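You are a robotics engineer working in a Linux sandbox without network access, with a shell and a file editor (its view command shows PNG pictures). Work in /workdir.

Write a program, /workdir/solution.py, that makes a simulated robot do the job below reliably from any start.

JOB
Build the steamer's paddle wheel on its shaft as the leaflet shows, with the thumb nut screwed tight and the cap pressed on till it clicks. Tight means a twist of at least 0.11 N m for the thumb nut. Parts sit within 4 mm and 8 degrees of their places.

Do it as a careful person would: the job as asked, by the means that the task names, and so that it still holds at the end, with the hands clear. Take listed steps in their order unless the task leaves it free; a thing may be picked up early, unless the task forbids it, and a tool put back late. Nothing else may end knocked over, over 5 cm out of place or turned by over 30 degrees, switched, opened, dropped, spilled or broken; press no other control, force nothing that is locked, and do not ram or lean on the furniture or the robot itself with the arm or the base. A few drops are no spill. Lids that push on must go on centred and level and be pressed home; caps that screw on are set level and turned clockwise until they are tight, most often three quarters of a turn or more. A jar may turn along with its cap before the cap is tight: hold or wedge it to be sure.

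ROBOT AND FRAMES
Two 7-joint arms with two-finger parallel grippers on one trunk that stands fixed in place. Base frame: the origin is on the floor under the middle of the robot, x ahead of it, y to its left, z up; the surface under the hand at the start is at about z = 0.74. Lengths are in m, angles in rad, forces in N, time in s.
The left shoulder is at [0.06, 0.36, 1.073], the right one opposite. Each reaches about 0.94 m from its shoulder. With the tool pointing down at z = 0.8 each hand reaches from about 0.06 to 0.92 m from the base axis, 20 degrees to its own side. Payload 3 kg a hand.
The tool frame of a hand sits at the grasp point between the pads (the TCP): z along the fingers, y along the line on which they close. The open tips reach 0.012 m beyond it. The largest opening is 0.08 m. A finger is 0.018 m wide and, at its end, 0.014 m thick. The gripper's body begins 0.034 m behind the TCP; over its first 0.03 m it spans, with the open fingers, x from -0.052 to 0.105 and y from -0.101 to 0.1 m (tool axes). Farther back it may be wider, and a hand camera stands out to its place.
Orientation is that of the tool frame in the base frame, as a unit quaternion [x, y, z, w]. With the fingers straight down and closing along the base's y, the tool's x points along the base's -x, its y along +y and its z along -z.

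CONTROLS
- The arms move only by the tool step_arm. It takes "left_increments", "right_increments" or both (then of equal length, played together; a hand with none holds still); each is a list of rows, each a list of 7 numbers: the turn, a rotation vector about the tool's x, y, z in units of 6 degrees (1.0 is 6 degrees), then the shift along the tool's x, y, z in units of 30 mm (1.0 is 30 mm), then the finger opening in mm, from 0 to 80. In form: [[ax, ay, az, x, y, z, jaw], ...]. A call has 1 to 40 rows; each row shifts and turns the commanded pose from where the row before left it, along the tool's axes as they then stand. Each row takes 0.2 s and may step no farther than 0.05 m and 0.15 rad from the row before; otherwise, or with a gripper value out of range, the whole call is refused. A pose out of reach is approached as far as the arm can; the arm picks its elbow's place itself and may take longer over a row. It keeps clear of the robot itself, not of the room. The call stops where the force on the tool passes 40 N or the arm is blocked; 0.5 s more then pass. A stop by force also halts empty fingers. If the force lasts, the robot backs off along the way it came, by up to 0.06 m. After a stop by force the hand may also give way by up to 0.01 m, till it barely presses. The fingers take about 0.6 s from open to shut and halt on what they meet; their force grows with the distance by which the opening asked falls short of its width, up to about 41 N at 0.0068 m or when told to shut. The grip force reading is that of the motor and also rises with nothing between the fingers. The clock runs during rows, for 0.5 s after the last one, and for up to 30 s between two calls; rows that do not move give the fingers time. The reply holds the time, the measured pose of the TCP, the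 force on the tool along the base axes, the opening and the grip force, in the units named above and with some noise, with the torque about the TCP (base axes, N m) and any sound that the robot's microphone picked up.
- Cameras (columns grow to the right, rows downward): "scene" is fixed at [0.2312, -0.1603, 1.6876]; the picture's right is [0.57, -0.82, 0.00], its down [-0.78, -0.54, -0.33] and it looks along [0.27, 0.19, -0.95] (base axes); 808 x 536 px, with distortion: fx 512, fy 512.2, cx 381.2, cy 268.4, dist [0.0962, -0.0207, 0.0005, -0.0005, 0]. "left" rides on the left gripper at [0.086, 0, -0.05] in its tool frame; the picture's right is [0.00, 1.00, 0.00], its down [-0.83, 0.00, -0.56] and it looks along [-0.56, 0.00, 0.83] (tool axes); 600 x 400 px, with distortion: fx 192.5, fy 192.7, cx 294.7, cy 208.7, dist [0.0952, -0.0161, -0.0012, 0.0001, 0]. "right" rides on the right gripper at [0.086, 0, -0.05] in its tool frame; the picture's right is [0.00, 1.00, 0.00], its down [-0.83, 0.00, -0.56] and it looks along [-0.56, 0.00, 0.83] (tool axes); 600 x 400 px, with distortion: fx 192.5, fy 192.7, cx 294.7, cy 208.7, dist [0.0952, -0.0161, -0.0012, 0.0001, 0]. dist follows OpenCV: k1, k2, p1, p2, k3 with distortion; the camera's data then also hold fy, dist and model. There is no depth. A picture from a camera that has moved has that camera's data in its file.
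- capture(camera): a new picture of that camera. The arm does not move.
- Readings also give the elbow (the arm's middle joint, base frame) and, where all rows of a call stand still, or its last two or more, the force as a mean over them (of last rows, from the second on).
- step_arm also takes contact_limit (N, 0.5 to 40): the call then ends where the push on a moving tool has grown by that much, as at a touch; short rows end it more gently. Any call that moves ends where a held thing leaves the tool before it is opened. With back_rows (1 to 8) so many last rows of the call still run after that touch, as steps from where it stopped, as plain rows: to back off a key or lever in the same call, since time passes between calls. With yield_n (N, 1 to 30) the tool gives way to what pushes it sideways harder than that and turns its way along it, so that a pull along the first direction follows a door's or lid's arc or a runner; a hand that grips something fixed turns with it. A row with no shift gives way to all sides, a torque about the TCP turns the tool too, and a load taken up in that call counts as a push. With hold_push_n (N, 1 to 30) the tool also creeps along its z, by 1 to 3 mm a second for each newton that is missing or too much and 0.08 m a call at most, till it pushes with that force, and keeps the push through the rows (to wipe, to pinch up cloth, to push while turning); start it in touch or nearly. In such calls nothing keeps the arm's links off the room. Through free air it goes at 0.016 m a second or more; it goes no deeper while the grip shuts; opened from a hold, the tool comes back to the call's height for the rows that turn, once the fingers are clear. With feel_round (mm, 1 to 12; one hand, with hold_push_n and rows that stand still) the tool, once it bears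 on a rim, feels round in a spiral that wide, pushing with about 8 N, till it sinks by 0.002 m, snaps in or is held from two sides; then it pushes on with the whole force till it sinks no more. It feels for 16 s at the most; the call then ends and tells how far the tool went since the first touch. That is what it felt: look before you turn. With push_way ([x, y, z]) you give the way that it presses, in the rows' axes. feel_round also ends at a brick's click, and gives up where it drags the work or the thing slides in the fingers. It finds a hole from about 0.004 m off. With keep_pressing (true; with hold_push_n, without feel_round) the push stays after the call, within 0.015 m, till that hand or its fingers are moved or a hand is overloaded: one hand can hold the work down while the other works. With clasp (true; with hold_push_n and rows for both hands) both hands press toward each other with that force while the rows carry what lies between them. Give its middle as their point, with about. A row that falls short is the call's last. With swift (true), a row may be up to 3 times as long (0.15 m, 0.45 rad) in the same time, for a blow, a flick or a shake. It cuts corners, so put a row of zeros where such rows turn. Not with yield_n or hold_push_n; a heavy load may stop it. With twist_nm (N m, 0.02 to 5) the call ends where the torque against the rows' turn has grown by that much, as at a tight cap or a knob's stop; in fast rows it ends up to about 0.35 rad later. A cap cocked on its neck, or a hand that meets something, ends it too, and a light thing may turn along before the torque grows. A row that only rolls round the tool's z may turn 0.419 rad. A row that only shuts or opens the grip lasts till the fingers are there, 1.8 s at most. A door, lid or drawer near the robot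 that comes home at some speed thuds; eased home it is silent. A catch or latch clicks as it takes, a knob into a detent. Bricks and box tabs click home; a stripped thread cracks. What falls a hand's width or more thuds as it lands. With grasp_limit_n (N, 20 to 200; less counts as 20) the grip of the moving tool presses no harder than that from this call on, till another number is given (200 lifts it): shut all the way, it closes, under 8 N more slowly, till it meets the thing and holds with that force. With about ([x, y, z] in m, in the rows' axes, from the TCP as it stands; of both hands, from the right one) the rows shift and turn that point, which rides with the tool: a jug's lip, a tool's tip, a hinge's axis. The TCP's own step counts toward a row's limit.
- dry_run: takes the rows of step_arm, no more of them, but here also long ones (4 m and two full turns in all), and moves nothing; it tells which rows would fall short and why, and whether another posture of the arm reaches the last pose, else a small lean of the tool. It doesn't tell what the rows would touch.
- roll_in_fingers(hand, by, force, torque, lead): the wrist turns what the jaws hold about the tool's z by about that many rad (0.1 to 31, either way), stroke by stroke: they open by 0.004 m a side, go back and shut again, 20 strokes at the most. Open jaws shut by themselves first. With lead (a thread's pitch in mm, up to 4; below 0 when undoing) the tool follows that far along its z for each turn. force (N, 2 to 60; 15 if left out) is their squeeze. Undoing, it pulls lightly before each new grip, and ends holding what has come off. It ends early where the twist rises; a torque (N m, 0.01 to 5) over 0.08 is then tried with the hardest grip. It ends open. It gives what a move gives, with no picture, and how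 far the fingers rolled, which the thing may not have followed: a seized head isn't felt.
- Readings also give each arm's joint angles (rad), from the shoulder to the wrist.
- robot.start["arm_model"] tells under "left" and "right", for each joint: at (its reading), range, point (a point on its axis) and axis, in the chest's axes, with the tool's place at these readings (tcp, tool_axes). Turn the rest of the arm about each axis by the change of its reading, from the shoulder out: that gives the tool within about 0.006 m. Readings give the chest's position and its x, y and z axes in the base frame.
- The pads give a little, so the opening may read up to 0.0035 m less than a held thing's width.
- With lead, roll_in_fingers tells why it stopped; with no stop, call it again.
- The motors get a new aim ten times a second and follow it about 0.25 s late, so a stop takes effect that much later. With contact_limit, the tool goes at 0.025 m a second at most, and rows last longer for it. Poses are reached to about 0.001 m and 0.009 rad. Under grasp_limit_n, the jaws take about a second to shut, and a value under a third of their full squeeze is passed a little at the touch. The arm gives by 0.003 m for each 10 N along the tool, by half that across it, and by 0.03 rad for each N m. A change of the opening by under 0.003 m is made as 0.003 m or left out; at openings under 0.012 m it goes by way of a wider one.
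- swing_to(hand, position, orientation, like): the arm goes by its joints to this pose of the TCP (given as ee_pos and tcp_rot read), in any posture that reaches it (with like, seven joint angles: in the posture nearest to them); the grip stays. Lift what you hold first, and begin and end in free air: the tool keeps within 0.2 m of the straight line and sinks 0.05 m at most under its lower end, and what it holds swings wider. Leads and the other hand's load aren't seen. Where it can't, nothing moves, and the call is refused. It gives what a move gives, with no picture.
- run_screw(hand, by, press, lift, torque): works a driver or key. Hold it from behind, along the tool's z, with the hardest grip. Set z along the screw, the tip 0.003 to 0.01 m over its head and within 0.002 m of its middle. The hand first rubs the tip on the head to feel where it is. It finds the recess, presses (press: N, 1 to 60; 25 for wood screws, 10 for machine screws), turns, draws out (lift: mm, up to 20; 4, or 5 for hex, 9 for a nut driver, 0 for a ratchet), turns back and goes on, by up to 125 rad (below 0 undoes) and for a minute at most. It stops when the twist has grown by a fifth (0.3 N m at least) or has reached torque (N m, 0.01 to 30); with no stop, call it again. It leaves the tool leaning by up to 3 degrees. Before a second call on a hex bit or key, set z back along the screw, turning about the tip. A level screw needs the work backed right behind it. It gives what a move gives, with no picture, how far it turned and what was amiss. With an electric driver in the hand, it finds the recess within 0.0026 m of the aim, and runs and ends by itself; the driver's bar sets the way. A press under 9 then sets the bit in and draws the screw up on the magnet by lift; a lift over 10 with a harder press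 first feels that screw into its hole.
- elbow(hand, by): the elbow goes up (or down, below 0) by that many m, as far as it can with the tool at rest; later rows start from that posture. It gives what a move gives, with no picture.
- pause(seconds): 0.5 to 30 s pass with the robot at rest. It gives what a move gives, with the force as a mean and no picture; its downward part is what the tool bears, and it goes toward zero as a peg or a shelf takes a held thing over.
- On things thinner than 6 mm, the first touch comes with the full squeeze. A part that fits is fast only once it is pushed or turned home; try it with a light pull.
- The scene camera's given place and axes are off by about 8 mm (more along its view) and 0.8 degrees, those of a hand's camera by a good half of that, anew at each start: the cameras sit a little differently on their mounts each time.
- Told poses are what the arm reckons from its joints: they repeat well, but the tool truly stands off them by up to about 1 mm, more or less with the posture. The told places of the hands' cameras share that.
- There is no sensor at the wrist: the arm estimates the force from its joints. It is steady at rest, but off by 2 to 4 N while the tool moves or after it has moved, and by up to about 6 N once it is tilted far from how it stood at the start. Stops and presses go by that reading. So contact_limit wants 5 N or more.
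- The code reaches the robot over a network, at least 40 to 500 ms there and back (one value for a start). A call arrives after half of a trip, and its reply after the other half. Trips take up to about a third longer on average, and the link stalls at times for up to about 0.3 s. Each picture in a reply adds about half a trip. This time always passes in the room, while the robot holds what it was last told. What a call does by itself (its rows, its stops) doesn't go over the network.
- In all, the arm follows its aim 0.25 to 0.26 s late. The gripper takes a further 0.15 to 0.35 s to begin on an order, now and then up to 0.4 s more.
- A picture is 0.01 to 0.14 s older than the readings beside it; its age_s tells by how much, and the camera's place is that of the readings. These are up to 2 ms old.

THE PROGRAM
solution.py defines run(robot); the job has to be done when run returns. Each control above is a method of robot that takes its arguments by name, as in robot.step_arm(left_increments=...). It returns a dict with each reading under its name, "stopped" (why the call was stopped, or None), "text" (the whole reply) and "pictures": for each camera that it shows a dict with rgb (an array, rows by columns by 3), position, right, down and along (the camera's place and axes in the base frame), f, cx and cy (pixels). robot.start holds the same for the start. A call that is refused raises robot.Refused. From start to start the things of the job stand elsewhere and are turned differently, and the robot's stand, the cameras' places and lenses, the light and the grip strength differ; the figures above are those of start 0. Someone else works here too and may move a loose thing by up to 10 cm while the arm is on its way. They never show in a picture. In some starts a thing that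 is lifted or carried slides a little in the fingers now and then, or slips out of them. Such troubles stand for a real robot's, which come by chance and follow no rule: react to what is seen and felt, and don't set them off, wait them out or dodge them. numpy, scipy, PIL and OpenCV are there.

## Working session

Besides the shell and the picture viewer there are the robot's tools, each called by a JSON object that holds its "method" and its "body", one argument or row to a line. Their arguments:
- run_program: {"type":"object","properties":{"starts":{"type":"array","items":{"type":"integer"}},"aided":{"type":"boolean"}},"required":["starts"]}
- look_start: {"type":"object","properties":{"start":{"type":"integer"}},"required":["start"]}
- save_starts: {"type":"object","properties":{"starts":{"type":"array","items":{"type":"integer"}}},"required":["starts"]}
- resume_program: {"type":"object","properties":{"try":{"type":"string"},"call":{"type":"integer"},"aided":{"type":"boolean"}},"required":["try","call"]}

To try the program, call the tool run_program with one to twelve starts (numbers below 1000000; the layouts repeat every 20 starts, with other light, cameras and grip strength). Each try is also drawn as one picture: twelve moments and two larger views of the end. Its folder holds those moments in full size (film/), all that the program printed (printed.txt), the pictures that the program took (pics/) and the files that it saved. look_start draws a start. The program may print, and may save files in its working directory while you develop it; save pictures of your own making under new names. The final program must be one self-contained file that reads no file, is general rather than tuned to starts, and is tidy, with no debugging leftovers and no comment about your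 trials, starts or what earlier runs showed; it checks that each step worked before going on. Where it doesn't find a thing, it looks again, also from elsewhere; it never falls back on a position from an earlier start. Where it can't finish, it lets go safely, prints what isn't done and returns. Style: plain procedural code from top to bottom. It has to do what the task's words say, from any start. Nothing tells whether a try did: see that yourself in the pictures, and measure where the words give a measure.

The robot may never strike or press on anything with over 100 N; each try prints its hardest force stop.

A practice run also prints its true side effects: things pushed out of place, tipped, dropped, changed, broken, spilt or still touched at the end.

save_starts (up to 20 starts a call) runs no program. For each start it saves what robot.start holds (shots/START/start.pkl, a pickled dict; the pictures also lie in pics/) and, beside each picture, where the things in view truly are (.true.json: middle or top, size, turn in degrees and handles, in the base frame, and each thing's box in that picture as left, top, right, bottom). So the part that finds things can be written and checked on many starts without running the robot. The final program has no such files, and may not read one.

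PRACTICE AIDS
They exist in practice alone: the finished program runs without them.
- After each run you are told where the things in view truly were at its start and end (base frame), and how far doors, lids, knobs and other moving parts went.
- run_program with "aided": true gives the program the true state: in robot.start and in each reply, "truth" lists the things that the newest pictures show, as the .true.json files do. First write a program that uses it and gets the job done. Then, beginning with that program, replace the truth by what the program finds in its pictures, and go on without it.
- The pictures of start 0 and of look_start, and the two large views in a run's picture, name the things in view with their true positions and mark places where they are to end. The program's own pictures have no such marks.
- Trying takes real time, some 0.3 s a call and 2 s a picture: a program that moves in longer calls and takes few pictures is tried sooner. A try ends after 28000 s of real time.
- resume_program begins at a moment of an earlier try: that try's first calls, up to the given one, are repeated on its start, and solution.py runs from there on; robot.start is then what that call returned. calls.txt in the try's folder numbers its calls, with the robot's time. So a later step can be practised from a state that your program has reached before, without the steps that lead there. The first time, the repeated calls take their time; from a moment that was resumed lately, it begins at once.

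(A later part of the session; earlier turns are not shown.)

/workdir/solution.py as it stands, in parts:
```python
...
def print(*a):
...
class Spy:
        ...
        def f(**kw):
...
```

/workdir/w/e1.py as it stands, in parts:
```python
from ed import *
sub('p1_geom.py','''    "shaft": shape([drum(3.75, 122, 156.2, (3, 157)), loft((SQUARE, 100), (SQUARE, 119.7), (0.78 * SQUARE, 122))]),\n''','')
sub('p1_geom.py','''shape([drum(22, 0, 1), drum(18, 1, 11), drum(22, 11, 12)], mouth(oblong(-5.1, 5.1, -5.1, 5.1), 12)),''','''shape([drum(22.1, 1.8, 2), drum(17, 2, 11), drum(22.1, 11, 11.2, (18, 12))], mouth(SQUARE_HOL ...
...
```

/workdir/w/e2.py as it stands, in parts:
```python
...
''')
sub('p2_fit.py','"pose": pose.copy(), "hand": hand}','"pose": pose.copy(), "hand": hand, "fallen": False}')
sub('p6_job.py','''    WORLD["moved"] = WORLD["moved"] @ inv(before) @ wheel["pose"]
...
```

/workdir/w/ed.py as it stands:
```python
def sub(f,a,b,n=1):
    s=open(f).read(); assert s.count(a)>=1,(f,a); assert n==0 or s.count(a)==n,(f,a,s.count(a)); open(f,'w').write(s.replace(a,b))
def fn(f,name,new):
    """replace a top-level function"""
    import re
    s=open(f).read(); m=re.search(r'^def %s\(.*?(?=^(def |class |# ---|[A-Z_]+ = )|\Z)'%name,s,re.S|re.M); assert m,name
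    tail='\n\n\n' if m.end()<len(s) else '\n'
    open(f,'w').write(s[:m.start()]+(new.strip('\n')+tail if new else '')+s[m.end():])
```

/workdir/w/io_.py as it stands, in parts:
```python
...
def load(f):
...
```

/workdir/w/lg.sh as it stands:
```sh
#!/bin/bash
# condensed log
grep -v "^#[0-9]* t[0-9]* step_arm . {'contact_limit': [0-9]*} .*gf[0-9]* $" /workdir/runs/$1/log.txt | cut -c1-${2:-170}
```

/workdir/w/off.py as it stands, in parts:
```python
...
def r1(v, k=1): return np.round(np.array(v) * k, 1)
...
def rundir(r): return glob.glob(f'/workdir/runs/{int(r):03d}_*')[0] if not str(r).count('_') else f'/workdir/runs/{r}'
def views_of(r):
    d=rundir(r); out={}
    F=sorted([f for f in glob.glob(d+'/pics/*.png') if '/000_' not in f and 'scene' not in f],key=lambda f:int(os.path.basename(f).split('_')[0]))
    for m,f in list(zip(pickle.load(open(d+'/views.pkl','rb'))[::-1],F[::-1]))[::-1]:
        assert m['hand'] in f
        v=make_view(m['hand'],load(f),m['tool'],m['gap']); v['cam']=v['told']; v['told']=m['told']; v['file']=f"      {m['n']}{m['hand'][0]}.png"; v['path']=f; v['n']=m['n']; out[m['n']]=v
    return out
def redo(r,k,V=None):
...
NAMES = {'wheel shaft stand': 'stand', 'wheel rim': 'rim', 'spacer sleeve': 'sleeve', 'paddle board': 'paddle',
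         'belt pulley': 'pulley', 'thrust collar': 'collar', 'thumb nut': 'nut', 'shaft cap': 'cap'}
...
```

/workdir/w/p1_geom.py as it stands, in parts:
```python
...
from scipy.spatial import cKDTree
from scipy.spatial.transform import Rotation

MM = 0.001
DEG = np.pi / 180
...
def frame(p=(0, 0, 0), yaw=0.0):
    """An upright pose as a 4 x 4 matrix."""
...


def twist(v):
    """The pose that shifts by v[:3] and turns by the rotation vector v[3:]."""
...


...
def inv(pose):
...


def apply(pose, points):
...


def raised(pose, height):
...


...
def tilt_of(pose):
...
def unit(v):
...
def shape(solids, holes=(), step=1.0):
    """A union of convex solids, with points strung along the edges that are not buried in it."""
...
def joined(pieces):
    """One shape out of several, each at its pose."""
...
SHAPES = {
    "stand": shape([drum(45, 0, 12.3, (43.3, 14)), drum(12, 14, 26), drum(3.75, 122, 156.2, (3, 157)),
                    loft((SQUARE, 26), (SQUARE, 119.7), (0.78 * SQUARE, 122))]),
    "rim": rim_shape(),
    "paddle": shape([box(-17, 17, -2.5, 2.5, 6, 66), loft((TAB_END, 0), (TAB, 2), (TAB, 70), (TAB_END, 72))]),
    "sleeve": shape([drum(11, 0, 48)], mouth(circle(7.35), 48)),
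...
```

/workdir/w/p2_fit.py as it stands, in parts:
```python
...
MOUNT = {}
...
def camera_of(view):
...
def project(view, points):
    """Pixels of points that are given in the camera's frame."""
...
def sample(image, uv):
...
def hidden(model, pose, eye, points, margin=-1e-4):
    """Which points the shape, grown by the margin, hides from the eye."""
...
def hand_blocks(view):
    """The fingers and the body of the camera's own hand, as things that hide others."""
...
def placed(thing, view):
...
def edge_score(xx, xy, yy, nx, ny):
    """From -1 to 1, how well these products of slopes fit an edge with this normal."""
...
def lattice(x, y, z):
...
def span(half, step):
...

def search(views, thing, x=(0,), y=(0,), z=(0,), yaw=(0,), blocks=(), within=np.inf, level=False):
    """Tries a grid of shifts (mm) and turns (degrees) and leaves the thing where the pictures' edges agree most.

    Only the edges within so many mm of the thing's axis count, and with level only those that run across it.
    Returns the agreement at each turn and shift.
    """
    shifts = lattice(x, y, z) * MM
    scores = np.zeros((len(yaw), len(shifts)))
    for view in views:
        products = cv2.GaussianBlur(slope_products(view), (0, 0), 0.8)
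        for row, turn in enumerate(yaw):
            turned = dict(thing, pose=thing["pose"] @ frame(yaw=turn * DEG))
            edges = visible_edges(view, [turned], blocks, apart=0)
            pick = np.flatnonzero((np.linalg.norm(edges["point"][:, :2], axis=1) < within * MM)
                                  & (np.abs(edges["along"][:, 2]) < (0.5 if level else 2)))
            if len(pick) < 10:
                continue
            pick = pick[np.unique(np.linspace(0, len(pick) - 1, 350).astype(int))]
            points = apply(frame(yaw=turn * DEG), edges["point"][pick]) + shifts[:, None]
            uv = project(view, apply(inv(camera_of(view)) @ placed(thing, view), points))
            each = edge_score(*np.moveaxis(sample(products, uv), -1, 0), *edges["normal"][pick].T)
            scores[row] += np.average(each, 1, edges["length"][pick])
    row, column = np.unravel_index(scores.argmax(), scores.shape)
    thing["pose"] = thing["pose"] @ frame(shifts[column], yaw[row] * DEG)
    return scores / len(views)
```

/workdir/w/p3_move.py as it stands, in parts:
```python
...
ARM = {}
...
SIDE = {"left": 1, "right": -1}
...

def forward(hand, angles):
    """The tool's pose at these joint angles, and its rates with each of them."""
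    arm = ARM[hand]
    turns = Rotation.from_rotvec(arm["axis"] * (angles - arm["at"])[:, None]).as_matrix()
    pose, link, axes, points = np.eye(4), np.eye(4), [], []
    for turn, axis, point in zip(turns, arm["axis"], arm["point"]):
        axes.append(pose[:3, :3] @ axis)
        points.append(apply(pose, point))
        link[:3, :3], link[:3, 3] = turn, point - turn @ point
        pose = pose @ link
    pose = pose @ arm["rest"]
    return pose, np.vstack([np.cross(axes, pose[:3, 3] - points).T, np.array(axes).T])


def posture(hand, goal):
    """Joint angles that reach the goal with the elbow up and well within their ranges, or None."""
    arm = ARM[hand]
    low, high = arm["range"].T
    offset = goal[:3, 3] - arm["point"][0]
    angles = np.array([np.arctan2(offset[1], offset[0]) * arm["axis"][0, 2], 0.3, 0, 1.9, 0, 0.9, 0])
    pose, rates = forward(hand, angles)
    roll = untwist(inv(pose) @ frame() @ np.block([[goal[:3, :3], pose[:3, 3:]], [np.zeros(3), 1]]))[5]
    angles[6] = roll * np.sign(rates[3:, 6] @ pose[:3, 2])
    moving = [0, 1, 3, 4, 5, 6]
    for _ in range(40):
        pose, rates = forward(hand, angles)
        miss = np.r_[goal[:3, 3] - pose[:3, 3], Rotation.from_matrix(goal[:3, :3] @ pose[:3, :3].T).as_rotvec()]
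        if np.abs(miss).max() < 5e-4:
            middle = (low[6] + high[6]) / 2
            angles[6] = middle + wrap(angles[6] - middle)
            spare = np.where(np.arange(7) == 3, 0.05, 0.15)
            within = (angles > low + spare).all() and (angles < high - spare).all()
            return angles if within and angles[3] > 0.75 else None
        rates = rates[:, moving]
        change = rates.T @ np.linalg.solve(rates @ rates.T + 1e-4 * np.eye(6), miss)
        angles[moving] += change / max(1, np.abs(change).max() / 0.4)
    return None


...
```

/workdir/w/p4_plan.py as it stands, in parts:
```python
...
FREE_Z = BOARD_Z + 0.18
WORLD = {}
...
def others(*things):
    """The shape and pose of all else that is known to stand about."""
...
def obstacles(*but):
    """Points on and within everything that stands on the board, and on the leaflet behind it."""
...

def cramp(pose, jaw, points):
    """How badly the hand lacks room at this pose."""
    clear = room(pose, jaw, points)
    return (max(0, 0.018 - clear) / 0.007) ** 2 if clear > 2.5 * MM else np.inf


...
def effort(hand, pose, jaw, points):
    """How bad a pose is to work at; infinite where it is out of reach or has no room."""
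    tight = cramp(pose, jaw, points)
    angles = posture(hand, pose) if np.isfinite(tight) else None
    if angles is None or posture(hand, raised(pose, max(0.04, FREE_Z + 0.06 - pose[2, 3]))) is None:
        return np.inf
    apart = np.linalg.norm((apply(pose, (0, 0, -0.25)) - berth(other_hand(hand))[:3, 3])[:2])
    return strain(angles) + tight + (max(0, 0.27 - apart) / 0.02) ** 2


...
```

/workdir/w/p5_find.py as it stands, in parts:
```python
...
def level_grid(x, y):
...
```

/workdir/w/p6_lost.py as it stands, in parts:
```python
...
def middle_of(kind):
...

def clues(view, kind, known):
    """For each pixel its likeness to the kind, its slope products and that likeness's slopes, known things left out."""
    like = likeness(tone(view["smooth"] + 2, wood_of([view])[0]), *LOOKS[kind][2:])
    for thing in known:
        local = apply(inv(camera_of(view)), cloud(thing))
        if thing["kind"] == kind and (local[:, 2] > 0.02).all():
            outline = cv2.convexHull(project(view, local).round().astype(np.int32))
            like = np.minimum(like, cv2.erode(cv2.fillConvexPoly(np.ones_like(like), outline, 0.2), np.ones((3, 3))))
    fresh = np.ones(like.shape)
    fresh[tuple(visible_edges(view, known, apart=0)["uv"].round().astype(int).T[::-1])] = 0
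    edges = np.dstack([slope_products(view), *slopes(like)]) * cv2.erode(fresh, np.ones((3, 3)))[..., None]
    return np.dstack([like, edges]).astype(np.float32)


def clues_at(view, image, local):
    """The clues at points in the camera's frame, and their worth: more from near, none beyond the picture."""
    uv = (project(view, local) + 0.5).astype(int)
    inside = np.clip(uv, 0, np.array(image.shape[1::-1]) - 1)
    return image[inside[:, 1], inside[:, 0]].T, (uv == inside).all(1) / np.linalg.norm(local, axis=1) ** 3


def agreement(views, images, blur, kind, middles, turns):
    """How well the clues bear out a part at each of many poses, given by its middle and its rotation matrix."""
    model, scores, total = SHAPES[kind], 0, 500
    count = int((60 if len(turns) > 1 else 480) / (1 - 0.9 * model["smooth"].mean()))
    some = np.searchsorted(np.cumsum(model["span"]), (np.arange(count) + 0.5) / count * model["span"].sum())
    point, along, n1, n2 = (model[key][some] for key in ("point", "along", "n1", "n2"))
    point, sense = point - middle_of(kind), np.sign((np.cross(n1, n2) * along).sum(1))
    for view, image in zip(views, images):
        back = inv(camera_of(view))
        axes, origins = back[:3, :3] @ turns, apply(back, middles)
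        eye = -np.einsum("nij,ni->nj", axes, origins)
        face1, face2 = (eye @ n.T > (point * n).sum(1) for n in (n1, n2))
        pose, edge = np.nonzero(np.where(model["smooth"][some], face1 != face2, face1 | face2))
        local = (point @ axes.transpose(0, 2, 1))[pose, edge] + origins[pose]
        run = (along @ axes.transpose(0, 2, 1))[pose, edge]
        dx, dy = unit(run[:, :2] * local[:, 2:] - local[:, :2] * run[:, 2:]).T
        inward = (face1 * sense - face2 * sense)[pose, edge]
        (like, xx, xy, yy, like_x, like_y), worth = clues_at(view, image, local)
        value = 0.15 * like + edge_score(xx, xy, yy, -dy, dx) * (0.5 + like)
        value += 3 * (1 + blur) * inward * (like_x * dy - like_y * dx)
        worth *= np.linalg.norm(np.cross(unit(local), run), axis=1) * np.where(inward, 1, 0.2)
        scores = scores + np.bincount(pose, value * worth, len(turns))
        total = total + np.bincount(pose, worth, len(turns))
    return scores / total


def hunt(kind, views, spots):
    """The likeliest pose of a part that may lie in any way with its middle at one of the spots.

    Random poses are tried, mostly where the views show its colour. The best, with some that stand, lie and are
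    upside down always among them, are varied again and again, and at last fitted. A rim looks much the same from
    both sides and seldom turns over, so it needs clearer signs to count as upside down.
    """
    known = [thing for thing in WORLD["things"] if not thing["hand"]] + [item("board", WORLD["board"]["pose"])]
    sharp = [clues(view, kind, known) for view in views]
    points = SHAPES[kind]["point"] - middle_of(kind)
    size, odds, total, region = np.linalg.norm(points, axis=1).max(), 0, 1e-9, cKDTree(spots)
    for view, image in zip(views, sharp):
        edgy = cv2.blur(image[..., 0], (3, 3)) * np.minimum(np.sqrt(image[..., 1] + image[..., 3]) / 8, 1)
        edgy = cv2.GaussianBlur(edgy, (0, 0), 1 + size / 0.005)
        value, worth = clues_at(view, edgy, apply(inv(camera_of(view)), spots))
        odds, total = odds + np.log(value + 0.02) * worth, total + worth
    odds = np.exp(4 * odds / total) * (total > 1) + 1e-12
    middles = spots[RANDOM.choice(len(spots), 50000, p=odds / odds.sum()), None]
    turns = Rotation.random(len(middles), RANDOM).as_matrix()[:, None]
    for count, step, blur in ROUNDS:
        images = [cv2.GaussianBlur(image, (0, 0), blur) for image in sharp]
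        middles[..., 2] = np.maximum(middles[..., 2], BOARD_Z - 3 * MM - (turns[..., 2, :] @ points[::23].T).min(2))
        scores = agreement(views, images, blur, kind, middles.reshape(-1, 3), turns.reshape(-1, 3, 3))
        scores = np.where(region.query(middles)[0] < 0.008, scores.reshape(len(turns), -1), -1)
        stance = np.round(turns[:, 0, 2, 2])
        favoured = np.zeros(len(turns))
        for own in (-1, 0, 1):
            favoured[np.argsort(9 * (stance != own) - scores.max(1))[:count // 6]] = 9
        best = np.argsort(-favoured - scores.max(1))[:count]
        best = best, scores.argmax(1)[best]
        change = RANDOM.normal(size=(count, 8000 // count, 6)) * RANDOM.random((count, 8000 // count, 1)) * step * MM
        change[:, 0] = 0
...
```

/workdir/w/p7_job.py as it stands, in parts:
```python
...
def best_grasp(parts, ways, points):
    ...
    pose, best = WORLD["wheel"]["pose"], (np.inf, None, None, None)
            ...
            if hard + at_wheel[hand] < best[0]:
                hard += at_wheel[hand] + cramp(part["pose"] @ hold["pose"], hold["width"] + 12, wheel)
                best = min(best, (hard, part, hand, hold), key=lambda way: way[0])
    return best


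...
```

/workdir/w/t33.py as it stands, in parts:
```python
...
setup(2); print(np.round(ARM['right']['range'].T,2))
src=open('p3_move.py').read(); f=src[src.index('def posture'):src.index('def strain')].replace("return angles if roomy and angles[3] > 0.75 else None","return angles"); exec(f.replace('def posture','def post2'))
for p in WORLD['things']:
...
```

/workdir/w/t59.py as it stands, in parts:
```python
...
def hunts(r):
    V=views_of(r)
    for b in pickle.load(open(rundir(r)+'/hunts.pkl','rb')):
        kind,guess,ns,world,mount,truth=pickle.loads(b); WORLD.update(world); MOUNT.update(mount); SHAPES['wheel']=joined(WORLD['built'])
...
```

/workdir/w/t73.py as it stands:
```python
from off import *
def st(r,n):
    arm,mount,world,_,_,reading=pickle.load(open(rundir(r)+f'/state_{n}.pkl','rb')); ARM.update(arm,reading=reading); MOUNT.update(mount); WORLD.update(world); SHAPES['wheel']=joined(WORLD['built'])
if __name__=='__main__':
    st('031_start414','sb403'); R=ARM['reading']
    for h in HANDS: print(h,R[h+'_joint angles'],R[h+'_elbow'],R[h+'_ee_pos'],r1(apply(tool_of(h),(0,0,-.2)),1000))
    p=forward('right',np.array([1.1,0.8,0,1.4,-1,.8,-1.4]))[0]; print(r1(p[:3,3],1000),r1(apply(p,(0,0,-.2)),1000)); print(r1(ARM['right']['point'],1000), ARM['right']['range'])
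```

```bash
cd /workdir/w; grep -n "forward(" p?_*.py; grep -n "move wheel\|saved sb\|grasp nut\|set down" ../runs/033_start522/log.txt | sed -n 1,40p | cut -c1-120; python3 - <<'E'
from ed import *
fn('p3_move.py','forward','''
def forward(hand, angles):
    """The tool's pose at these joint angles, and the direction and place of each joint's axis."""
    arm = ARM[hand]
    turns = Rotation.from_rotvec(arm["axis"] * (angles - arm["at"])[:, None]).as_matrix()
    pose, link, axes, points = np.eye(4), np.eye(4), [], []
    for turn, axis, point in zip(turns, arm["axis"], arm["point"]):
        axes.append(pose[:3, :3] @ axis)
        points.append(apply(pose, point))
        link[:3, :3], link[:3, 3] = turn, point - turn @ point
        pose = pose @ link
    return pose @ arm["rest"], np.array(axes), np.array(points)
''')
sub('p3_move.py','''    pose, rates = forward(hand, angles)
    roll =''','''    pose, axes, _ = forward(hand, angles)
    roll =''')
sub('p3_move.py','np.sign(rates[3:, 6] @ pose[:3, 2])','np.sign(axes[6] @ pose[:3, 2])')
sub('p3_move.py','''        pose, rates = forward(hand, angles)
''','''        pose, axes, points = forward(hand, angles)
''')
sub('p3_move.py','rates = rates[:, moving]','rates = np.c_[np.cross(axes, pose[:3, 3] - points), axes][moving].T')
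E
cat > t79.py <<'E'
from t73 import *
for r,n,P,rv in (('033_start523','sb513',(745.4,59,792.6),(26.5,2.5,-167.1)),('033_start522','sb480',(526,-8,766),(2.9,-10.5,30.9))):
    st(r,n); hand='left' if '523' in r else 'right'
    if '522' in r: WORLD['wheel']['pose'][:2,3]=[f for f in pickle.load(open(rundir(r)+'/fits.pkl','rb')) if f['things'][0]['kind']=='wheel' and f['views'][-1][0]<556][-1]['things'][0]['pose'][:2,3]
    pose=twist(np.r_[np.array(P)*MM,np.array(rv)*DEG])@twist([0,0,0,0,-np.pi,0]); a=posture(hand,pose); p,ax,pt=forward(hand,a)
    print(r1(a,1),r1(ax[4:],100),r1(pt[3:],1000))
    tip=apply(WORLD['wheel']['pose'],(0,0,0.157)); d=tip-pt[5]; print('tip',r1(tip,1000),'along5',r1(d@ax[4],1000),'along6',r1(d@ax[5],1000),'third',r1(d@np.cross(ax[4],ax[5]),1000))
E
python3 t79.py
```

```text
p3_move.py:51:def forward(hand, angles):
p3_move.py:71:    pose, rates = forward(hand, angles)
p3_move.py:76:        pose, rates = forward(hand, angles)
p3_move.py:135:        halfway = forward(hand, (ARM["reading"][hand + "_joint angles"] + angles) / 2)[0]
p4_plan.py:92:        way = [forward(hand, first + t * (last - first))[0] for t in np.linspace(0.1, 0.9, 7)]
83:== saved sb151 at call 151 t272
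150:  move wheel right [32.2 32.2  0. ] 0.0
167:  move wheel left [0. 0. 0.] -45.0
199:== saved sb354 at call 354 t668
255:  move wheel left [-42.1  17.4   0. ] 0.0
259:  grasp nut left 0.3 False 26 [607.9 -43.7 766.    0.   -0.   30. ]
266:== saved sb480 at call 480 t931
290:  move wheel right [-91.2   0.    0. ] 0.0
294:  grasp nut right 21.8 True 26 [526.1  -8.9 768.4   2.9 -10.5  30.9]
302:  set down nut -59.6 -44.7 -10.1
345:  grasp nut right 41.6 True 26 [450.5 173.8 769.5  14.2 -12.4  96.9]
356:  set down nut -149.8 -47.5 -9.2
391:  grasp nut right 25.2 True 26 [536.3 -87.9 777.3  15.7 -15.7  88.9]
400:  set down nut -69.9 -45.0 -9.4
435:  grasp nut right 0.1 False 26 [535.2 -80.2 766.7  -0.   -0.  143.6]
491:== saved sb763 at call 763 t1881
542:  move wheel right [ 99.7 -49.4   0. ] 0.0
[ 0.4  0.9  0.   1.5 -0.4  0.5 -2.2] [[-60.4  27.3  74.9]
 [ 63.7  73.   24.8]
 [-30.4  -5.8  95.1]] [[ 331.9  237.1 1206.3]
 [ 620.   106.9  973.3]
 [ 620.   106.9  973.3]
 [ 714.8   53.2  887.8]]
tip [584.8  17.6 907.5] along5 -52.4 along6 -103.9 third 1.3
[ 0.6  0.6  0.   2.2 -0.1  0.2  0.2] [[ 27.9  20.7 -93.8]
 [-67.3  73.9  -3.8]
 [ 16.    9.6 -98.2]] [[ 259.8 -212.1 1284.6]
 [ 429.3  -86.6  953.2]
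 [ 429.3  -86.6  953.2]
 [ 509.9  -17.6  864.2]]
tip [356.5   5.8 906.2] along5 42.9 along6 119.1 third -6.7
```

```bash
cd /workdir/w; python3 - <<'E'
from ed import *
sub('p4_plan.py','''def cramp(pose, jaw, points):''','''def forearm_clear(hand, angles, points):
    """Whether the forearm's lower end, which stands out toward the other arm, keeps clear of the points."""
    _, axes, joints = forward(hand, angles)
    middles = joints[5] + SIDE[hand] * lattice((0, 0.06, 0.12), (0, -0.04, -0.078), 0) @ axes[4:]
    return cdist(middles, points).min() > 0.063


def cramp(pose, jaw, points):''')
sub('p4_plan.py','''    if angles is None or posture(hand, raised(pose, max(0.04, FREE_Z + 0.06 - pose[2, 3]))) is None:
        return np.inf
''','''    above = raised(pose, max(0.04, FREE_Z + 0.06 - pose[2, 3]))
    if angles is None or not forearm_clear(hand, angles, points) or posture(hand, above) is None:
        return np.inf
''')
sub('p1_geom.py','from scipy.spatial.transform','from scipy.spatial.distance import cdist\nfrom scipy.spatial.transform')
sub('p7_job.py','''                hard += at_wheel[hand] + cramp(part["pose"] @ hold["pose"], hold["width"] + 12, wheel)
                best = min(best, (hard, part, hand, hold), key=lambda way: way[0])
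''','''                tool = part["pose"] @ hold["pose"]
                hard += at_wheel[hand] + cramp(tool, hold["width"] + 12, wheel)
                if hard < best[0] and forearm_clear(hand, posture(hand, tool), wheel):
                    best = hard, part, hand, hold
''')
sub('p2_fit.py','''            points = apply(frame(yaw=turn * DEG), edges["point"][pick]) + shifts[:, None]
            uv = project(view, apply(inv(camera_of(view)) @ placed(thing, view), points))
            each = edge_score(*np.moveaxis(sample(products, uv), -1, 0), *edges["normal"][pick].T)
            scores[row] += np.average(each, 1, edges["length"][pick])
''','''            for some in batches(len(shifts), 200):
                points = apply(frame(yaw=turn * DEG), edges["point"][pick]) + shifts[some, None]
                uv = project(view, apply(inv(camera_of(view)) @ placed(thing, view), points))
                each = edge_score(*np.moveaxis(sample(products, uv), -1, 0), *edges["normal"][pick].T)
                scores[row, some] += np.average(each, 1, edges["length"][pick])
''')
sub('p2_fit.py','''def search(views''','''def batches(count, size):
    return np.array_split(np.arange(count), count // size + 1)


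def search(views''')
sub('p6_lost.py','''        scores = agreement(views, images, blur, kind, middles.reshape(-1, 3), turns.reshape(-1, 3, 3))
''','''        each = middles.reshape(-1, 3), turns.reshape(-1, 3, 3)
        scores = np.concatenate([agreement(views, images, blur, kind, each[0][some], each[1][some])
                                 for some in batches(len(each[0]), 500)])
''')
E
python3 t78.py; cat >> t79.py <<'E'
    print(forearm_clear(hand,a,obstacles()), forearm_clear(hand,posture(hand,raised(pose,0.012)),obstacles()))
E
python3 t79.py | grep -a "True\|False"
```

```text
import (134, 88)
views (163, 163)
board 9 MB (170, 170) 0.4 s
cal 18 MB (181, 181) 8.7 s
leaf 27 MB (197, 197) 1.1 s
locate 151 MB (342, 184) 61.6 s
hunt close 105 MB (342, 176) 17.8 s
hunt close 54 MB (342, 179) 12.0 s
hunt close 54 MB (342, 179) 13.3 s
hunt all 161 MB (351, 204) 40.3 s
False True
False True
```

```bash
cd /workdir/w; cat > lh.sh <<'E'
#!/bin/bash
# only the decisions
grep -v "^#[0-9]* t[0-9]* step_arm . {.*} .*gf[0-9]* *\(hardest.*\)\?$" /workdir/runs/$1/log.txt | grep -v "^#[0-9]* t[0-9]* swing_to.*gf[0-9]* *\(hardest.*\)\?$" | grep -v "^  lean\|^  on wheel\|^  lowered\|^  tighten" | sed 's/ hardest press.*//' | cut -c1-${2:-150}
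E
chmod +x lh.sh; ./lh.sh 033_start527 | sed -n '/DROP pulley/,$p'; echo; ./lh.sh 033_start531 | sed -n '/DROP top/,$p'
```

```text
#580 DROP pulley 0.63
Setback: the pulley has left the fingers.
== saved sb583 at call 583 t1077
  TRUTH #589 paddle at [444. 140. 811.] off [-7.6 -0.4 -0.7] tilt 0
  TRUTH #589 paddle at [502.  73. 811.] off [ 2.   7.  -0.7] tilt 0
  TRUTH #589 paddle at [416. 116. 811.] off [-4.8 -4.4 -0.7] tilt 0
  TRUTH #589 paddle at [504. 110. 811.] off [-3.6  8.  -0.7] tilt 0
  TRUTH #589 paddle at [474.  49. 811.] off [ 4.8  3.  -0.7] tilt 0
  TRUTH #589 paddle at [438.  52. 811.] off [ 4.8 -1.7 -0.7] tilt 0
  TRUTH #589 paddle at [480. 137. 811.] off [-7.6  4.2 -0.7] tilt 180
  TRUTH #589 pulley at [557.  10. 755.] off [557.  10. 749.] tilt 0
  lost ['pulley']
  hunted pulley [557.4   9.7 759. ] [557.    9.1 755.2] 0.5 [90.8 99.1] truth off [-0.   0.9 -0.2] tilt 0
  grasp pulley left 1.0 False 44 [557.    9.1 764.2   0.    0.  127.8]
== saved 12 at call 637 t1210
  grasp collar left 0.1 False 22 [624.8 -90.2 763.    0.    0.  -90. ]
#648 t1231 step_arm l {} p[457.6  94.7 952.5] F[-0.6 -0.3 -1.3] Tz-0.20 gap28.4 gf0  heard: thud
#650 DROP collar 0.56
Setback: the collar has left the fingers.
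== saved sb652 at call 652 t1236
  TRUTH #658 collar at [512.  34. 754.] off [512.  34. 749.] tilt 0
  lost ['collar']
  hunted collar [510.9  33.7 759. ] [491.5  56.1 778.1] 104.0 [ 10.9 100. ] truth off [ 20.5 -22.1 -24.1] tilt 0
  hunted collar [ 726.9 -147.8  759. ] [ 733.6 -182.9  760. ] 74.6 [13.8 26.6] truth off [-221.6  216.9   -6. ] tilt 0
  hunted collar [416.4 -71.3 759. ] [428.4 -47.3 759.5] 77.4 [12.6 54. ] truth off [83.6 81.3 -5.5] tilt 0
  hunted collar [458.6  73.2 893.8] [467.   84.3 865.6] 110.2 [ 25.4 100. ] truth off [  45.   -50.3 -111.6] tilt 0
  hunted collar [457.8  70.9 898.3] [458.   81.6 866.1] 111.0 [26.  92.4] truth off [  54.   -47.6 -112.1] tilt 0
  hunted collar [458.3  73.2 894.3] [455.7 108.6 865.8] 97.5 [16.  97.4] truth off [  56.3  -74.6 -111.8] tilt 0
  hunted collar [458.8  74.  893.2] [464.6  82.3 865.6] 107.4 [25.5 71.3] truth off [  47.4  -48.3 -111.6] tilt 0
  hunted collar [459.1  75.4 890.2] [455.2  83.1 861.5] 106.6 [ 33.7 100. ] truth off [  56.8  -49.1 -107.5] tilt 0
  hunted collar [459.4  75.  890.1] [470.3  84.9 854.5] 91.8 [26.5 44.4] truth off [  41.7  -50.9 -100.5] tilt 0
  hunted collar [459.6  75.4 889.6] [457.3  78.9 873.8] 101.3 [34.1 45.3] truth off [  54.7  -44.9 -119.8] tilt 0
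Stopped: the collar is nowhere to be seen.
Not fitted: collar, nut, cap.
== saved end at call 780 t1728

#324 DROP top rim 0.60
Setback: the rim has left the fingers.
== saved sb326 at call 326 t629
  TRUTH #332 rim at [555.  87. 803.] off [46.5 86.  18.5] tilt 49
  TRUTH #332 paddle at [545.   5. 811.] off [-9.6 17.3 -0.5] tilt 33
  TRUTH #332 paddle at [517.  48. 811.] off [-4.7  0.9 -0.5] tilt 8
  TRUTH #332 paddle at [552. -17. 811.] off [-2.6 -4.7 -0.5] tilt 10
  lost ['rim']
  TRUTH #360 rim at [561.  85. 803.] off [52.8 84.6 17.7] tilt 49
  hunted rim [544.1  84.  759. ] [556.1  78.  792.7] 131.1 [27.8 35.4] truth off [ 4.9  7.  10.3] tilt 49
  hunted rim [533.4  43.5 857.1] [563.4  75.6 832. ] 103.4 [12.6 32.4] truth off [ -2.4   9.4 -29. ] tilt 49
  hunted rim [531.3  58.1 857. ] [551.8  82.3 829.5] 108.7 [17.3 34. ] truth off [  9.2   2.7 -26.5] tilt 49
  hunted rim [544.2  67.1 852.5] [579.4  95.2 822. ] 95.6 [18.5 30. ] truth off [-18.4 -10.2 -19. ] tilt 49
  hunted rim [573.5   0.3 857.9] [575.5  25.  841.8] 102.3 [10.9 33.9] truth off [-14.5  60.  -38.8] tilt 49
  hunted rim [512.6  80.4 860.1] [541.6  81.1 840.3] 73.6 [18.1 34.1] truth off [ 19.4   3.9 -37.3] tilt 49
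  hunted rim [553.3  30.8 888.1] [544.5  60.1 861.9] 85.1 [10.7 32.7] truth off [ 16.5  24.9 -58.9] tilt 49
  hunted rim [504.1  72.1 892.4] [534.9 102.6 860.6] 107.5 [14.3 32.6] truth off [ 26.1 -17.6 -57.6] tilt 49
  hunted rim [567.4  87.  802.1] [561.2  84.6 804.6] 48.6 [42.9 78.6] truth off [-0.2  0.4 -1.6] tilt 49
  hunted rim [565.6  88.8 799.5] [561.3  84.9 804.4] 48.9 [42.9 82.9] truth off [-0.3  0.1 -1.4] tilt 49
Stopped: the rim is nowhere to be seen.
Not fitted: top rim, pulley, collar, nut, cap.
== saved end at call 464 t1171
```

```bash
cd /workdir/w; ./lg.sh 033_start529 190| sed -n '/DROP paddle/,/saved sb405/p' | grep -v "^  on wheel\|^  lowered\|saved [0-9]\|swing_to\|grasp paddle right.*False"; echo; ./lh.sh 033_start538 | sed -n '/DROP pad/,$p'
```

```text
#113 DROP paddle 0.03
Setback: the paddle has left the fingers.
== saved sb115 at call 115 t211
  TRUTH #119 paddle at [642. -39. 759.] off [ 96.1 -32.  -52.4] tilt 90
  TRUTH #119 cap at [668. -42. 757.] off [-4.4 20.4  0.5] tilt 0
  lost ['paddle', 'cap']
  hunted paddle [642.5 -39.8 760. ] [642.5 -39.4 759.5] 89.5 [119.2  84.4] truth off [-0.5  0.4 -0.5] tilt 90
  hunted cap [669.7 -40.6 759. ] [668.3 -41.9 757.7] 3.8 [72.6 99.2] truth off [-0.3 -0.1 -0.7] tilt 0
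  move wheel right [0. 0. 0.] -90.0
  grasp paddle left 29.0 True 34 [648.4 -61.3 771.7 -16.7 -28.  118.1]
#314 t600 step_arm l {'contact_limit': 8} p[645.1 -61.4 776.6] F[0.1 0.5 1.7] Tz-0.02 gap46.0 gf0 stopped in row 4 (left hand): the force on the tool changed by as much as w
Setback: the fingers did not come round the paddle.
== saved sb315 at call 315 t602
  lost ['paddle']
  hunted paddle [642.7 -40.  759.4] [642.2 -39.6 759.7] 89.7 [117.   85.7] truth off [-0.2  0.6 -0.7] tilt 90
  grasp paddle left 31.3 True 34 [648.  -61.6 771.9 -16.2 -27.4 117.6]
#359 t711 step_arm l {'contact_limit': 8} p[645.9 -62.3 777.1] F[-0.7  0.8  2.2] Tz-0.20 gap46.0 gf0 stopped in row 4 (left hand): the force on the tool changed by as much as w
Setback: the fingers did not come round the paddle.
== saved sb360 at call 360 t713
  lost ['paddle']
  hunted paddle [642.5 -40.1 759.6] [642.3 -39.5 759.5] 89.3 [117.6  90.5] truth off [-0.3  0.5 -0.5] tilt 90
  grasp paddle left 34.6 True 34 [648.1 -61.4 771.8 -16.6 -27.2 117.8]
#404 t820 step_arm l {'contact_limit': 8} p[644.3 -62.4 776.9] F[-0.8  0.   1.2] Tz-0.13 gap46.0 gf0 stopped in row 4 (left hand): the force on the tool changed by as much as w
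Setback: the fingers did not come round the paddle.
== saved sb405 at call 405 t822

#194 DROP paddle 0.49
Setback: the paddle has left the fingers.
== saved sb196 at call 196 t398
  TRUTH #200 paddle at [ 681. -137.  811.] off [ 4.2  1.  -1.1] tilt 8
  TRUTH #200 paddle at [ 670. -185.  751.] off [ 44.9  47.2 -36.2] tilt 90
  lost ['paddle']
  hunted paddle [ 670.2 -184.5  753.2] [ 670.2 -184.   752.7] 90.2 [80.4 79.4] truth off [-0.2 -1.  -1.7] tilt 90
  grasp paddle right 0.2 False 5 [ 632.5 -303.9  815.3   15.1  -13.6   95. ]
  TRUTH #252 paddle at [ 673. -141.  811.] off [-3.8 -3.4 -1.4] tilt 8
== saved 6 at call 252 t531
  grasp paddle right 0.2 False 5 [ 625.1 -232.2  815.3   15.1  -13.6   95. ]
== saved 7 at call 274 t571
  grasp paddle right 0.2 False 5 [ 572.8 -310.   815.3   15.1  -13.6   95. ]
== saved 8 at call 296 t609
  grasp paddle right 0.2 False 5 [ 565.4 -238.4  815.3   15.1  -13.6   95. ]
  move wheel right [0. 0. 0.] -90.0
  TRUTH #309 paddle at [ 613. -114.  811.] off [-0.7  2.9 -2.1] tilt 8
== saved 9 at call 330 t667
Stopped: there is no room to take the paddle.
Not fitted: paddle, top rim, pulley, collar, nut, cap.
== saved end at call 332 t671
```

```bash
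cd /workdir/w; cat > pics.py <<'E'
"""pics.py run n1 n2 ... : the views with these call numbers (nearest), cropped"""
from off import *
V=views_of(sys.argv[1]); ns=np.array(list(V))
ims=[]
for a in sys.argv[2:]:
    n=ns[np.abs(ns-int(a)).argmin()]; im=cv2.resize(V[n]['rgb'][60:340,130:470],None,fx=1.5,fy=1.5,interpolation=cv2.INTER_CUBIC); cv2.putText(im,str(n),(5,20),0,0.6,(0,255,0)); ims.append(im)
ims+=[ims[0]*0]*(-len(ims)%3)
cv2.imwrite('a.png',np.vstack([np.hstack(ims[i:i+3]) for i in range(0,len(ims),3)])[...,::-1])
E
python3 - <<'E'
import pickle
print([v['n'] for v in pickle.load(open('/workdir/runs/033_start529/views.pkl','rb')) if 300<v['n']<362])
print([v['n'] for v in pickle.load(open('/workdir/runs/033_start538/views.pkl','rb')) if 196<v['n']<240])
E
python3 pics.py 033_start529 312 344 348; cp a.png b.png; python3 pics.py 033_start538 224 228 232; python3 -c "
import cv2,numpy as np; cv2.imwrite('a.png',np.vstack([cv2.imread('b.png'),cv2.imread('a.png')]))"
```

```text
[301, 306, 312, 321, 324, 327, 332, 335, 338, 343, 347, 351, 357]
[200, 203, 206, 211, 214, 217, 222, 226, 230, 234, 237]
```

View /workdir/w/a.png

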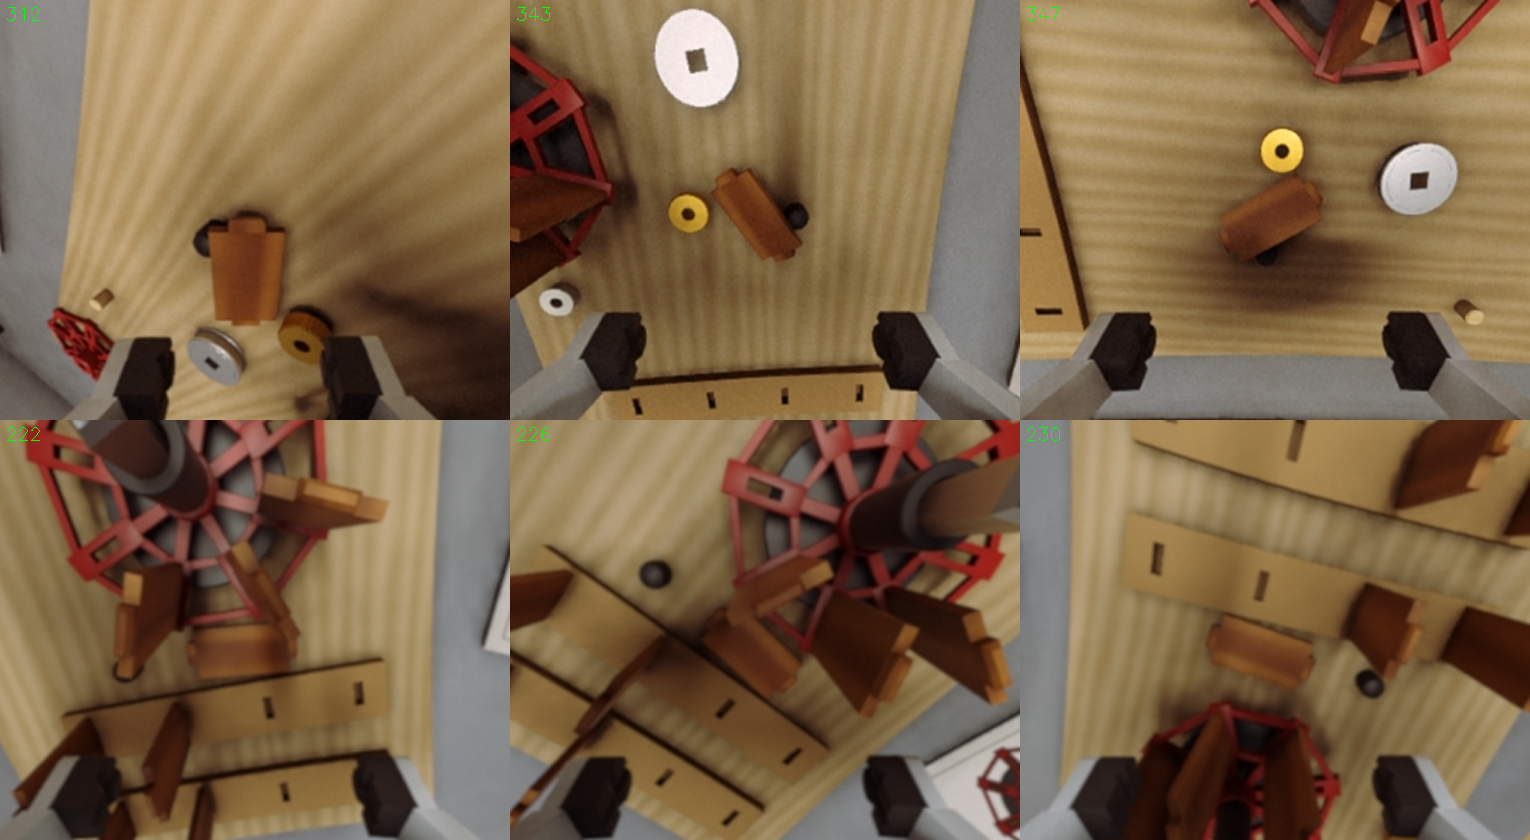

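```bash
cd /workdir/w; cp -r /workdir/w /workdir/w_033 2>/dev/null; grep -n "hidden(" p?_*.py; ls ../runs/*/hunts.pkl; cat > t80.py <<'E'
"""all recorded close hunts, anew"""
from off import *
from multiprocessing import Pool
def jobs():
    out=[]
    for f in sorted(glob.glob('/workdir/runs/0[2-9]*/hunts.pkl')):
        r=f.split('/')[3]
        if r<'023': continue
        H=pickle.load(open(f,'rb'))
        for i,h in enumerate(H):
            kind,guess,ns,W,M,last=pickle.loads(h)
            own=[t for t in last or [] if NAMES.get(t['name'])==kind]
            known=[apply(t['pose'],middle_of(kind)) for t in W['things'] if t['kind']==kind]+[apply(W['wheel']['pose']@s,middle_of(kind)) for k,s in W['built'] if k==kind]
            own=[t for t in own if t['tilt']>20 or all(np.linalg.norm(k-t['centre'])>0.012 for k in known)]
            t=min(own,key=lambda t:np.linalg.norm(t['centre']-guess)) if own else None
            out.append((r,i,t))
    return out
def one(j):
    r,i,t=j; kind,guess,ns,W,M,last=pickle.loads(pickle.load(open(rundir(r)+'/hunts.pkl','rb'))[i])
    WORLD.clear(); WORLD.update(W); MOUNT.clear(); MOUNT.update(M); SHAPES['wheel']=joined(W['built'])
    V=views_of(r,ns); t0=time.time()
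    p=hunt(kind,[V[n] for n in ns],guess+lattice(*[span(0.028,0.004)]*3))
    inside=t is not None and np.abs(t['centre']-guess).max()<0.03
    return f"{r[:3]}/{r[9:]}#{i} {kind} {'IN ' if inside else 'out'} s{p['score']*100:.0f} m{p['match']*100:.0f} n{p['seen']:.0f} tilt {tilt_of(p['pose'])/DEG:.0f}/{t and t['tilt']} err {t and r1(np.linalg.norm(t['centre']-p['middle']),1000)} {time.time()-t0:.0f}s"
if __name__=='__main__':
    J=[j for j in jobs() if len(sys.argv)<2 or any(a in j[0] for a in sys.argv[1:])]
    with Pool(2) as P:
        for s in P.imap(one,J): print(s,flush=True)
E
python3 - <<'E'
from ed import *
sub('off.py','def views_of(r):','def views_of(r,only=None):')
sub('off.py',"        assert m['hand'] in f\n","        assert m['hand'] in f\n        if only and m['n'] not in only: continue\n")
E
export OMP_NUM_THREADS=1 OPENBLAS_NUM_THREADS=1; time timeout 560 python3 t80.py > h_old.txt 2>&1; wc -l h_old.txt
```

```text
p2_fit.py:51:def hidden(model, pose, eye, points, margin=-1e-4):
p2_fit.py:113:                index = index[~hidden(SHAPES[other["kind"]], other_pose, eye, apply(pose, model["point"][index]))]
p2_fit.py:116:                index = index[~hidden(block, block_pose, eye, apply(pose, model["point"][index]), margin)]
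../runs/025_start312/hunts.pkl
../runs/025_start313/hunts.pkl
../runs/025_start314/hunts.pkl
../runs/025_start315/hunts.pkl
../runs/025_start316/hunts.pkl
../runs/025_start317/hunts.pkl
../runs/026_start317/hunts.pkl
../runs/027_start400/hunts.pkl
../runs/028_start401/hunts.pkl
../runs/029_start401/hunts.pkl
../runs/031_start414/hunts.pkl
../runs/031_start416/hunts.pkl
../runs/031_start417/hunts.pkl
../runs/031_start422/hunts.pkl
../runs/033_start522/hunts.pkl
../runs/033_start523/hunts.pkl
../runs/033_start524/hunts.pkl
../runs/033_start526/hunts.pkl
../runs/033_start527/hunts.pkl
../runs/033_start529/hunts.pkl
../runs/033_start530/hunts.pkl
../runs/033_start531/hunts.pkl
../runs/033_start532/hunts.pkl
../runs/033_start533/hunts.pkl
../runs/033_start538/hunts.pkl
116 h_old.txt
real	9m20.012s
user	0m1.036s
sys	0m0.231s
```

```bash
cd /workdir/w; pkill -f t80.py; python3 - <<'E'
from ed import *
fn('p2_fit.py','hidden','''
def cover(model, pose, eye, points, margin=-1e-4):
    """For each point, up to what share of its way to the eye the shape, grown by the margin, hides it; else 0."""
    eye, points = apply(inv(pose), eye), apply(inv(pose), points)
    low, high = model["point"].min(0), model["point"].max(0)
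    aside = np.linalg.norm(np.cross(unit(points - eye), (low + high) / 2 - eye), axis=1)
    near = aside < np.linalg.norm(high - low) / 2 + 2 * max(margin, 0)
    normals, offsets = model["planes"][:, :3], model["planes"][:, 3] - margin
    at_point = (points[near] @ normals.T + offsets).astype(np.float32)
    at_eye = (normals @ eye + offsets).astype(np.float32)
    with np.errstate(divide="ignore", invalid="ignore"):
        cut = at_point / (at_point - at_eye)
    enter = np.maximum.reduceat(np.where(at_point > 0, np.where(at_eye > 0, 2, cut), 0), model["first"], 1)
    leave = np.minimum.reduceat(np.where((at_eye > 0) & (at_point <= 0), cut, 1), model["first"], 1)
    shares = np.zeros(len(points))
    shares[near] = np.where(enter < leave, leave, 0).max(1)
    return shares
''')
sub('p2_fit.py','index = index[~hidden(SHAPES[other["kind"]], other_pose, eye, apply(pose, model["point"][index]))]','index = index[cover(SHAPES[other["kind"]], other_pose, eye, apply(pose, model["point"][index])) == 0]')
sub('p2_fit.py','index = index[~hidden(block, block_pose, eye, apply(pose, model["point"][index]), margin)]','index = index[cover(block, block_pose, eye, apply(pose, model["point"][index]), margin) == 0]')
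sub('p6_lost.py','''def clues(view, kind, known):
    """For each pixel its likeness to the kind, its slope products and that likeness's slopes, known things left out."""
''','''def depth_map(view):
    """For each pixel, how far the camera sees before a known thing or its own hand is in the way."""
    height, width = view["rgb"].shape[:2]
    grid = level_grid(np.arange(0.5, height, 2), np.arange(0.5, width, 2))[..., ::-1]
    rays = cv2.undistortPoints(grid.reshape(-1, 1, 2), view["lens"], view["dist"])[:, 0]
    camera, shares = camera_of(view), np.zeros(len(rays))
    far = apply(camera, np.c_[rays, np.ones(len(rays))])
    for some in batches(len(rays), 2000):
        shares[some] = np.max([cover(*block, camera[:3, 3], far[some]) for block in others() + hand_blocks(view)], 0)
    return cv2.resize(1 - shares.reshape(grid.shape[:2]), (width, height), interpolation=cv2.INTER_NEAREST)


def clues(view, kind, known):
    """For each pixel its likeness to the kind, its slope products and that likeness's slopes, known things left out."""
    if "depth" not in view:
        view["depth"] = depth_map(view)
''')
fn('p6_lost.py','clues_at','''
def clues_at(view, image, local):
    """The clues at points in the camera's frame, how near the points are, and whether the picture shows them."""
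    uv = (project(view, local) + 0.5).astype(int)
    column, row = np.clip(uv, 0, np.array(image.shape[1::-1]) - 1).T
    shown = (uv[:, 0] == column) & (uv[:, 1] == row) & (local[:, 2] < view["depth"][row, column] + 2 * MM)
    return image[row, column].T, np.linalg.norm(local, axis=1) ** -3, shown
''')
sub('p6_lost.py','(like, xx, xy, yy, like_x, like_y), worth = clues_at','(like, xx, xy, yy, like_x, like_y), worth, shown = clues_at')
sub('p6_lost.py','''        scores = scores + np.bincount(pose, value * worth, len(turns))
        total = total + np.bincount(pose, worth, len(turns))
''','''        scores = scores + np.bincount(pose, value * worth * shown, len(turns))
        total = total + np.bincount(pose, worth * np.where(shown, 1, 0.25), len(turns))
''')
sub('p6_lost.py','''        value, worth = clues_at(view, edgy, apply(inv(camera_of(view)), spots))
        odds, total = odds + np.log(value + 0.02) * worth, total + worth
    odds = np.exp(4 * odds / total) * (total > 1) + 1e-12
''','''        value, worth, shown = clues_at(view, edgy, apply(inv(camera_of(view)), spots))
        worth *= np.where(shown, 1, 0.1)
        odds, total = odds + np.log(value * shown + 0.02) * worth, total + worth
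    odds = np.exp(4 * odds / total)
''')
sub('p6_lost.py','scores, total = SHAPES[kind], 0, 500','scores, total = SHAPES[kind], 0, 0')
sub('p6_lost.py','0, 1e-9, cKDTree(spots)','0, 0, cKDTree(spots)')
sub('t80.py',"if r<'023': continue","if r<'023' or r[9:]=='417': continue")
E
export OMP_NUM_THREADS=1 OPENBLAS_NUM_THREADS=1; (python3 t80.py > h_new.txt 2>&1 &) ; sleep 570; wc -l h_new.txt
```

```text
113 h_new.txt
```

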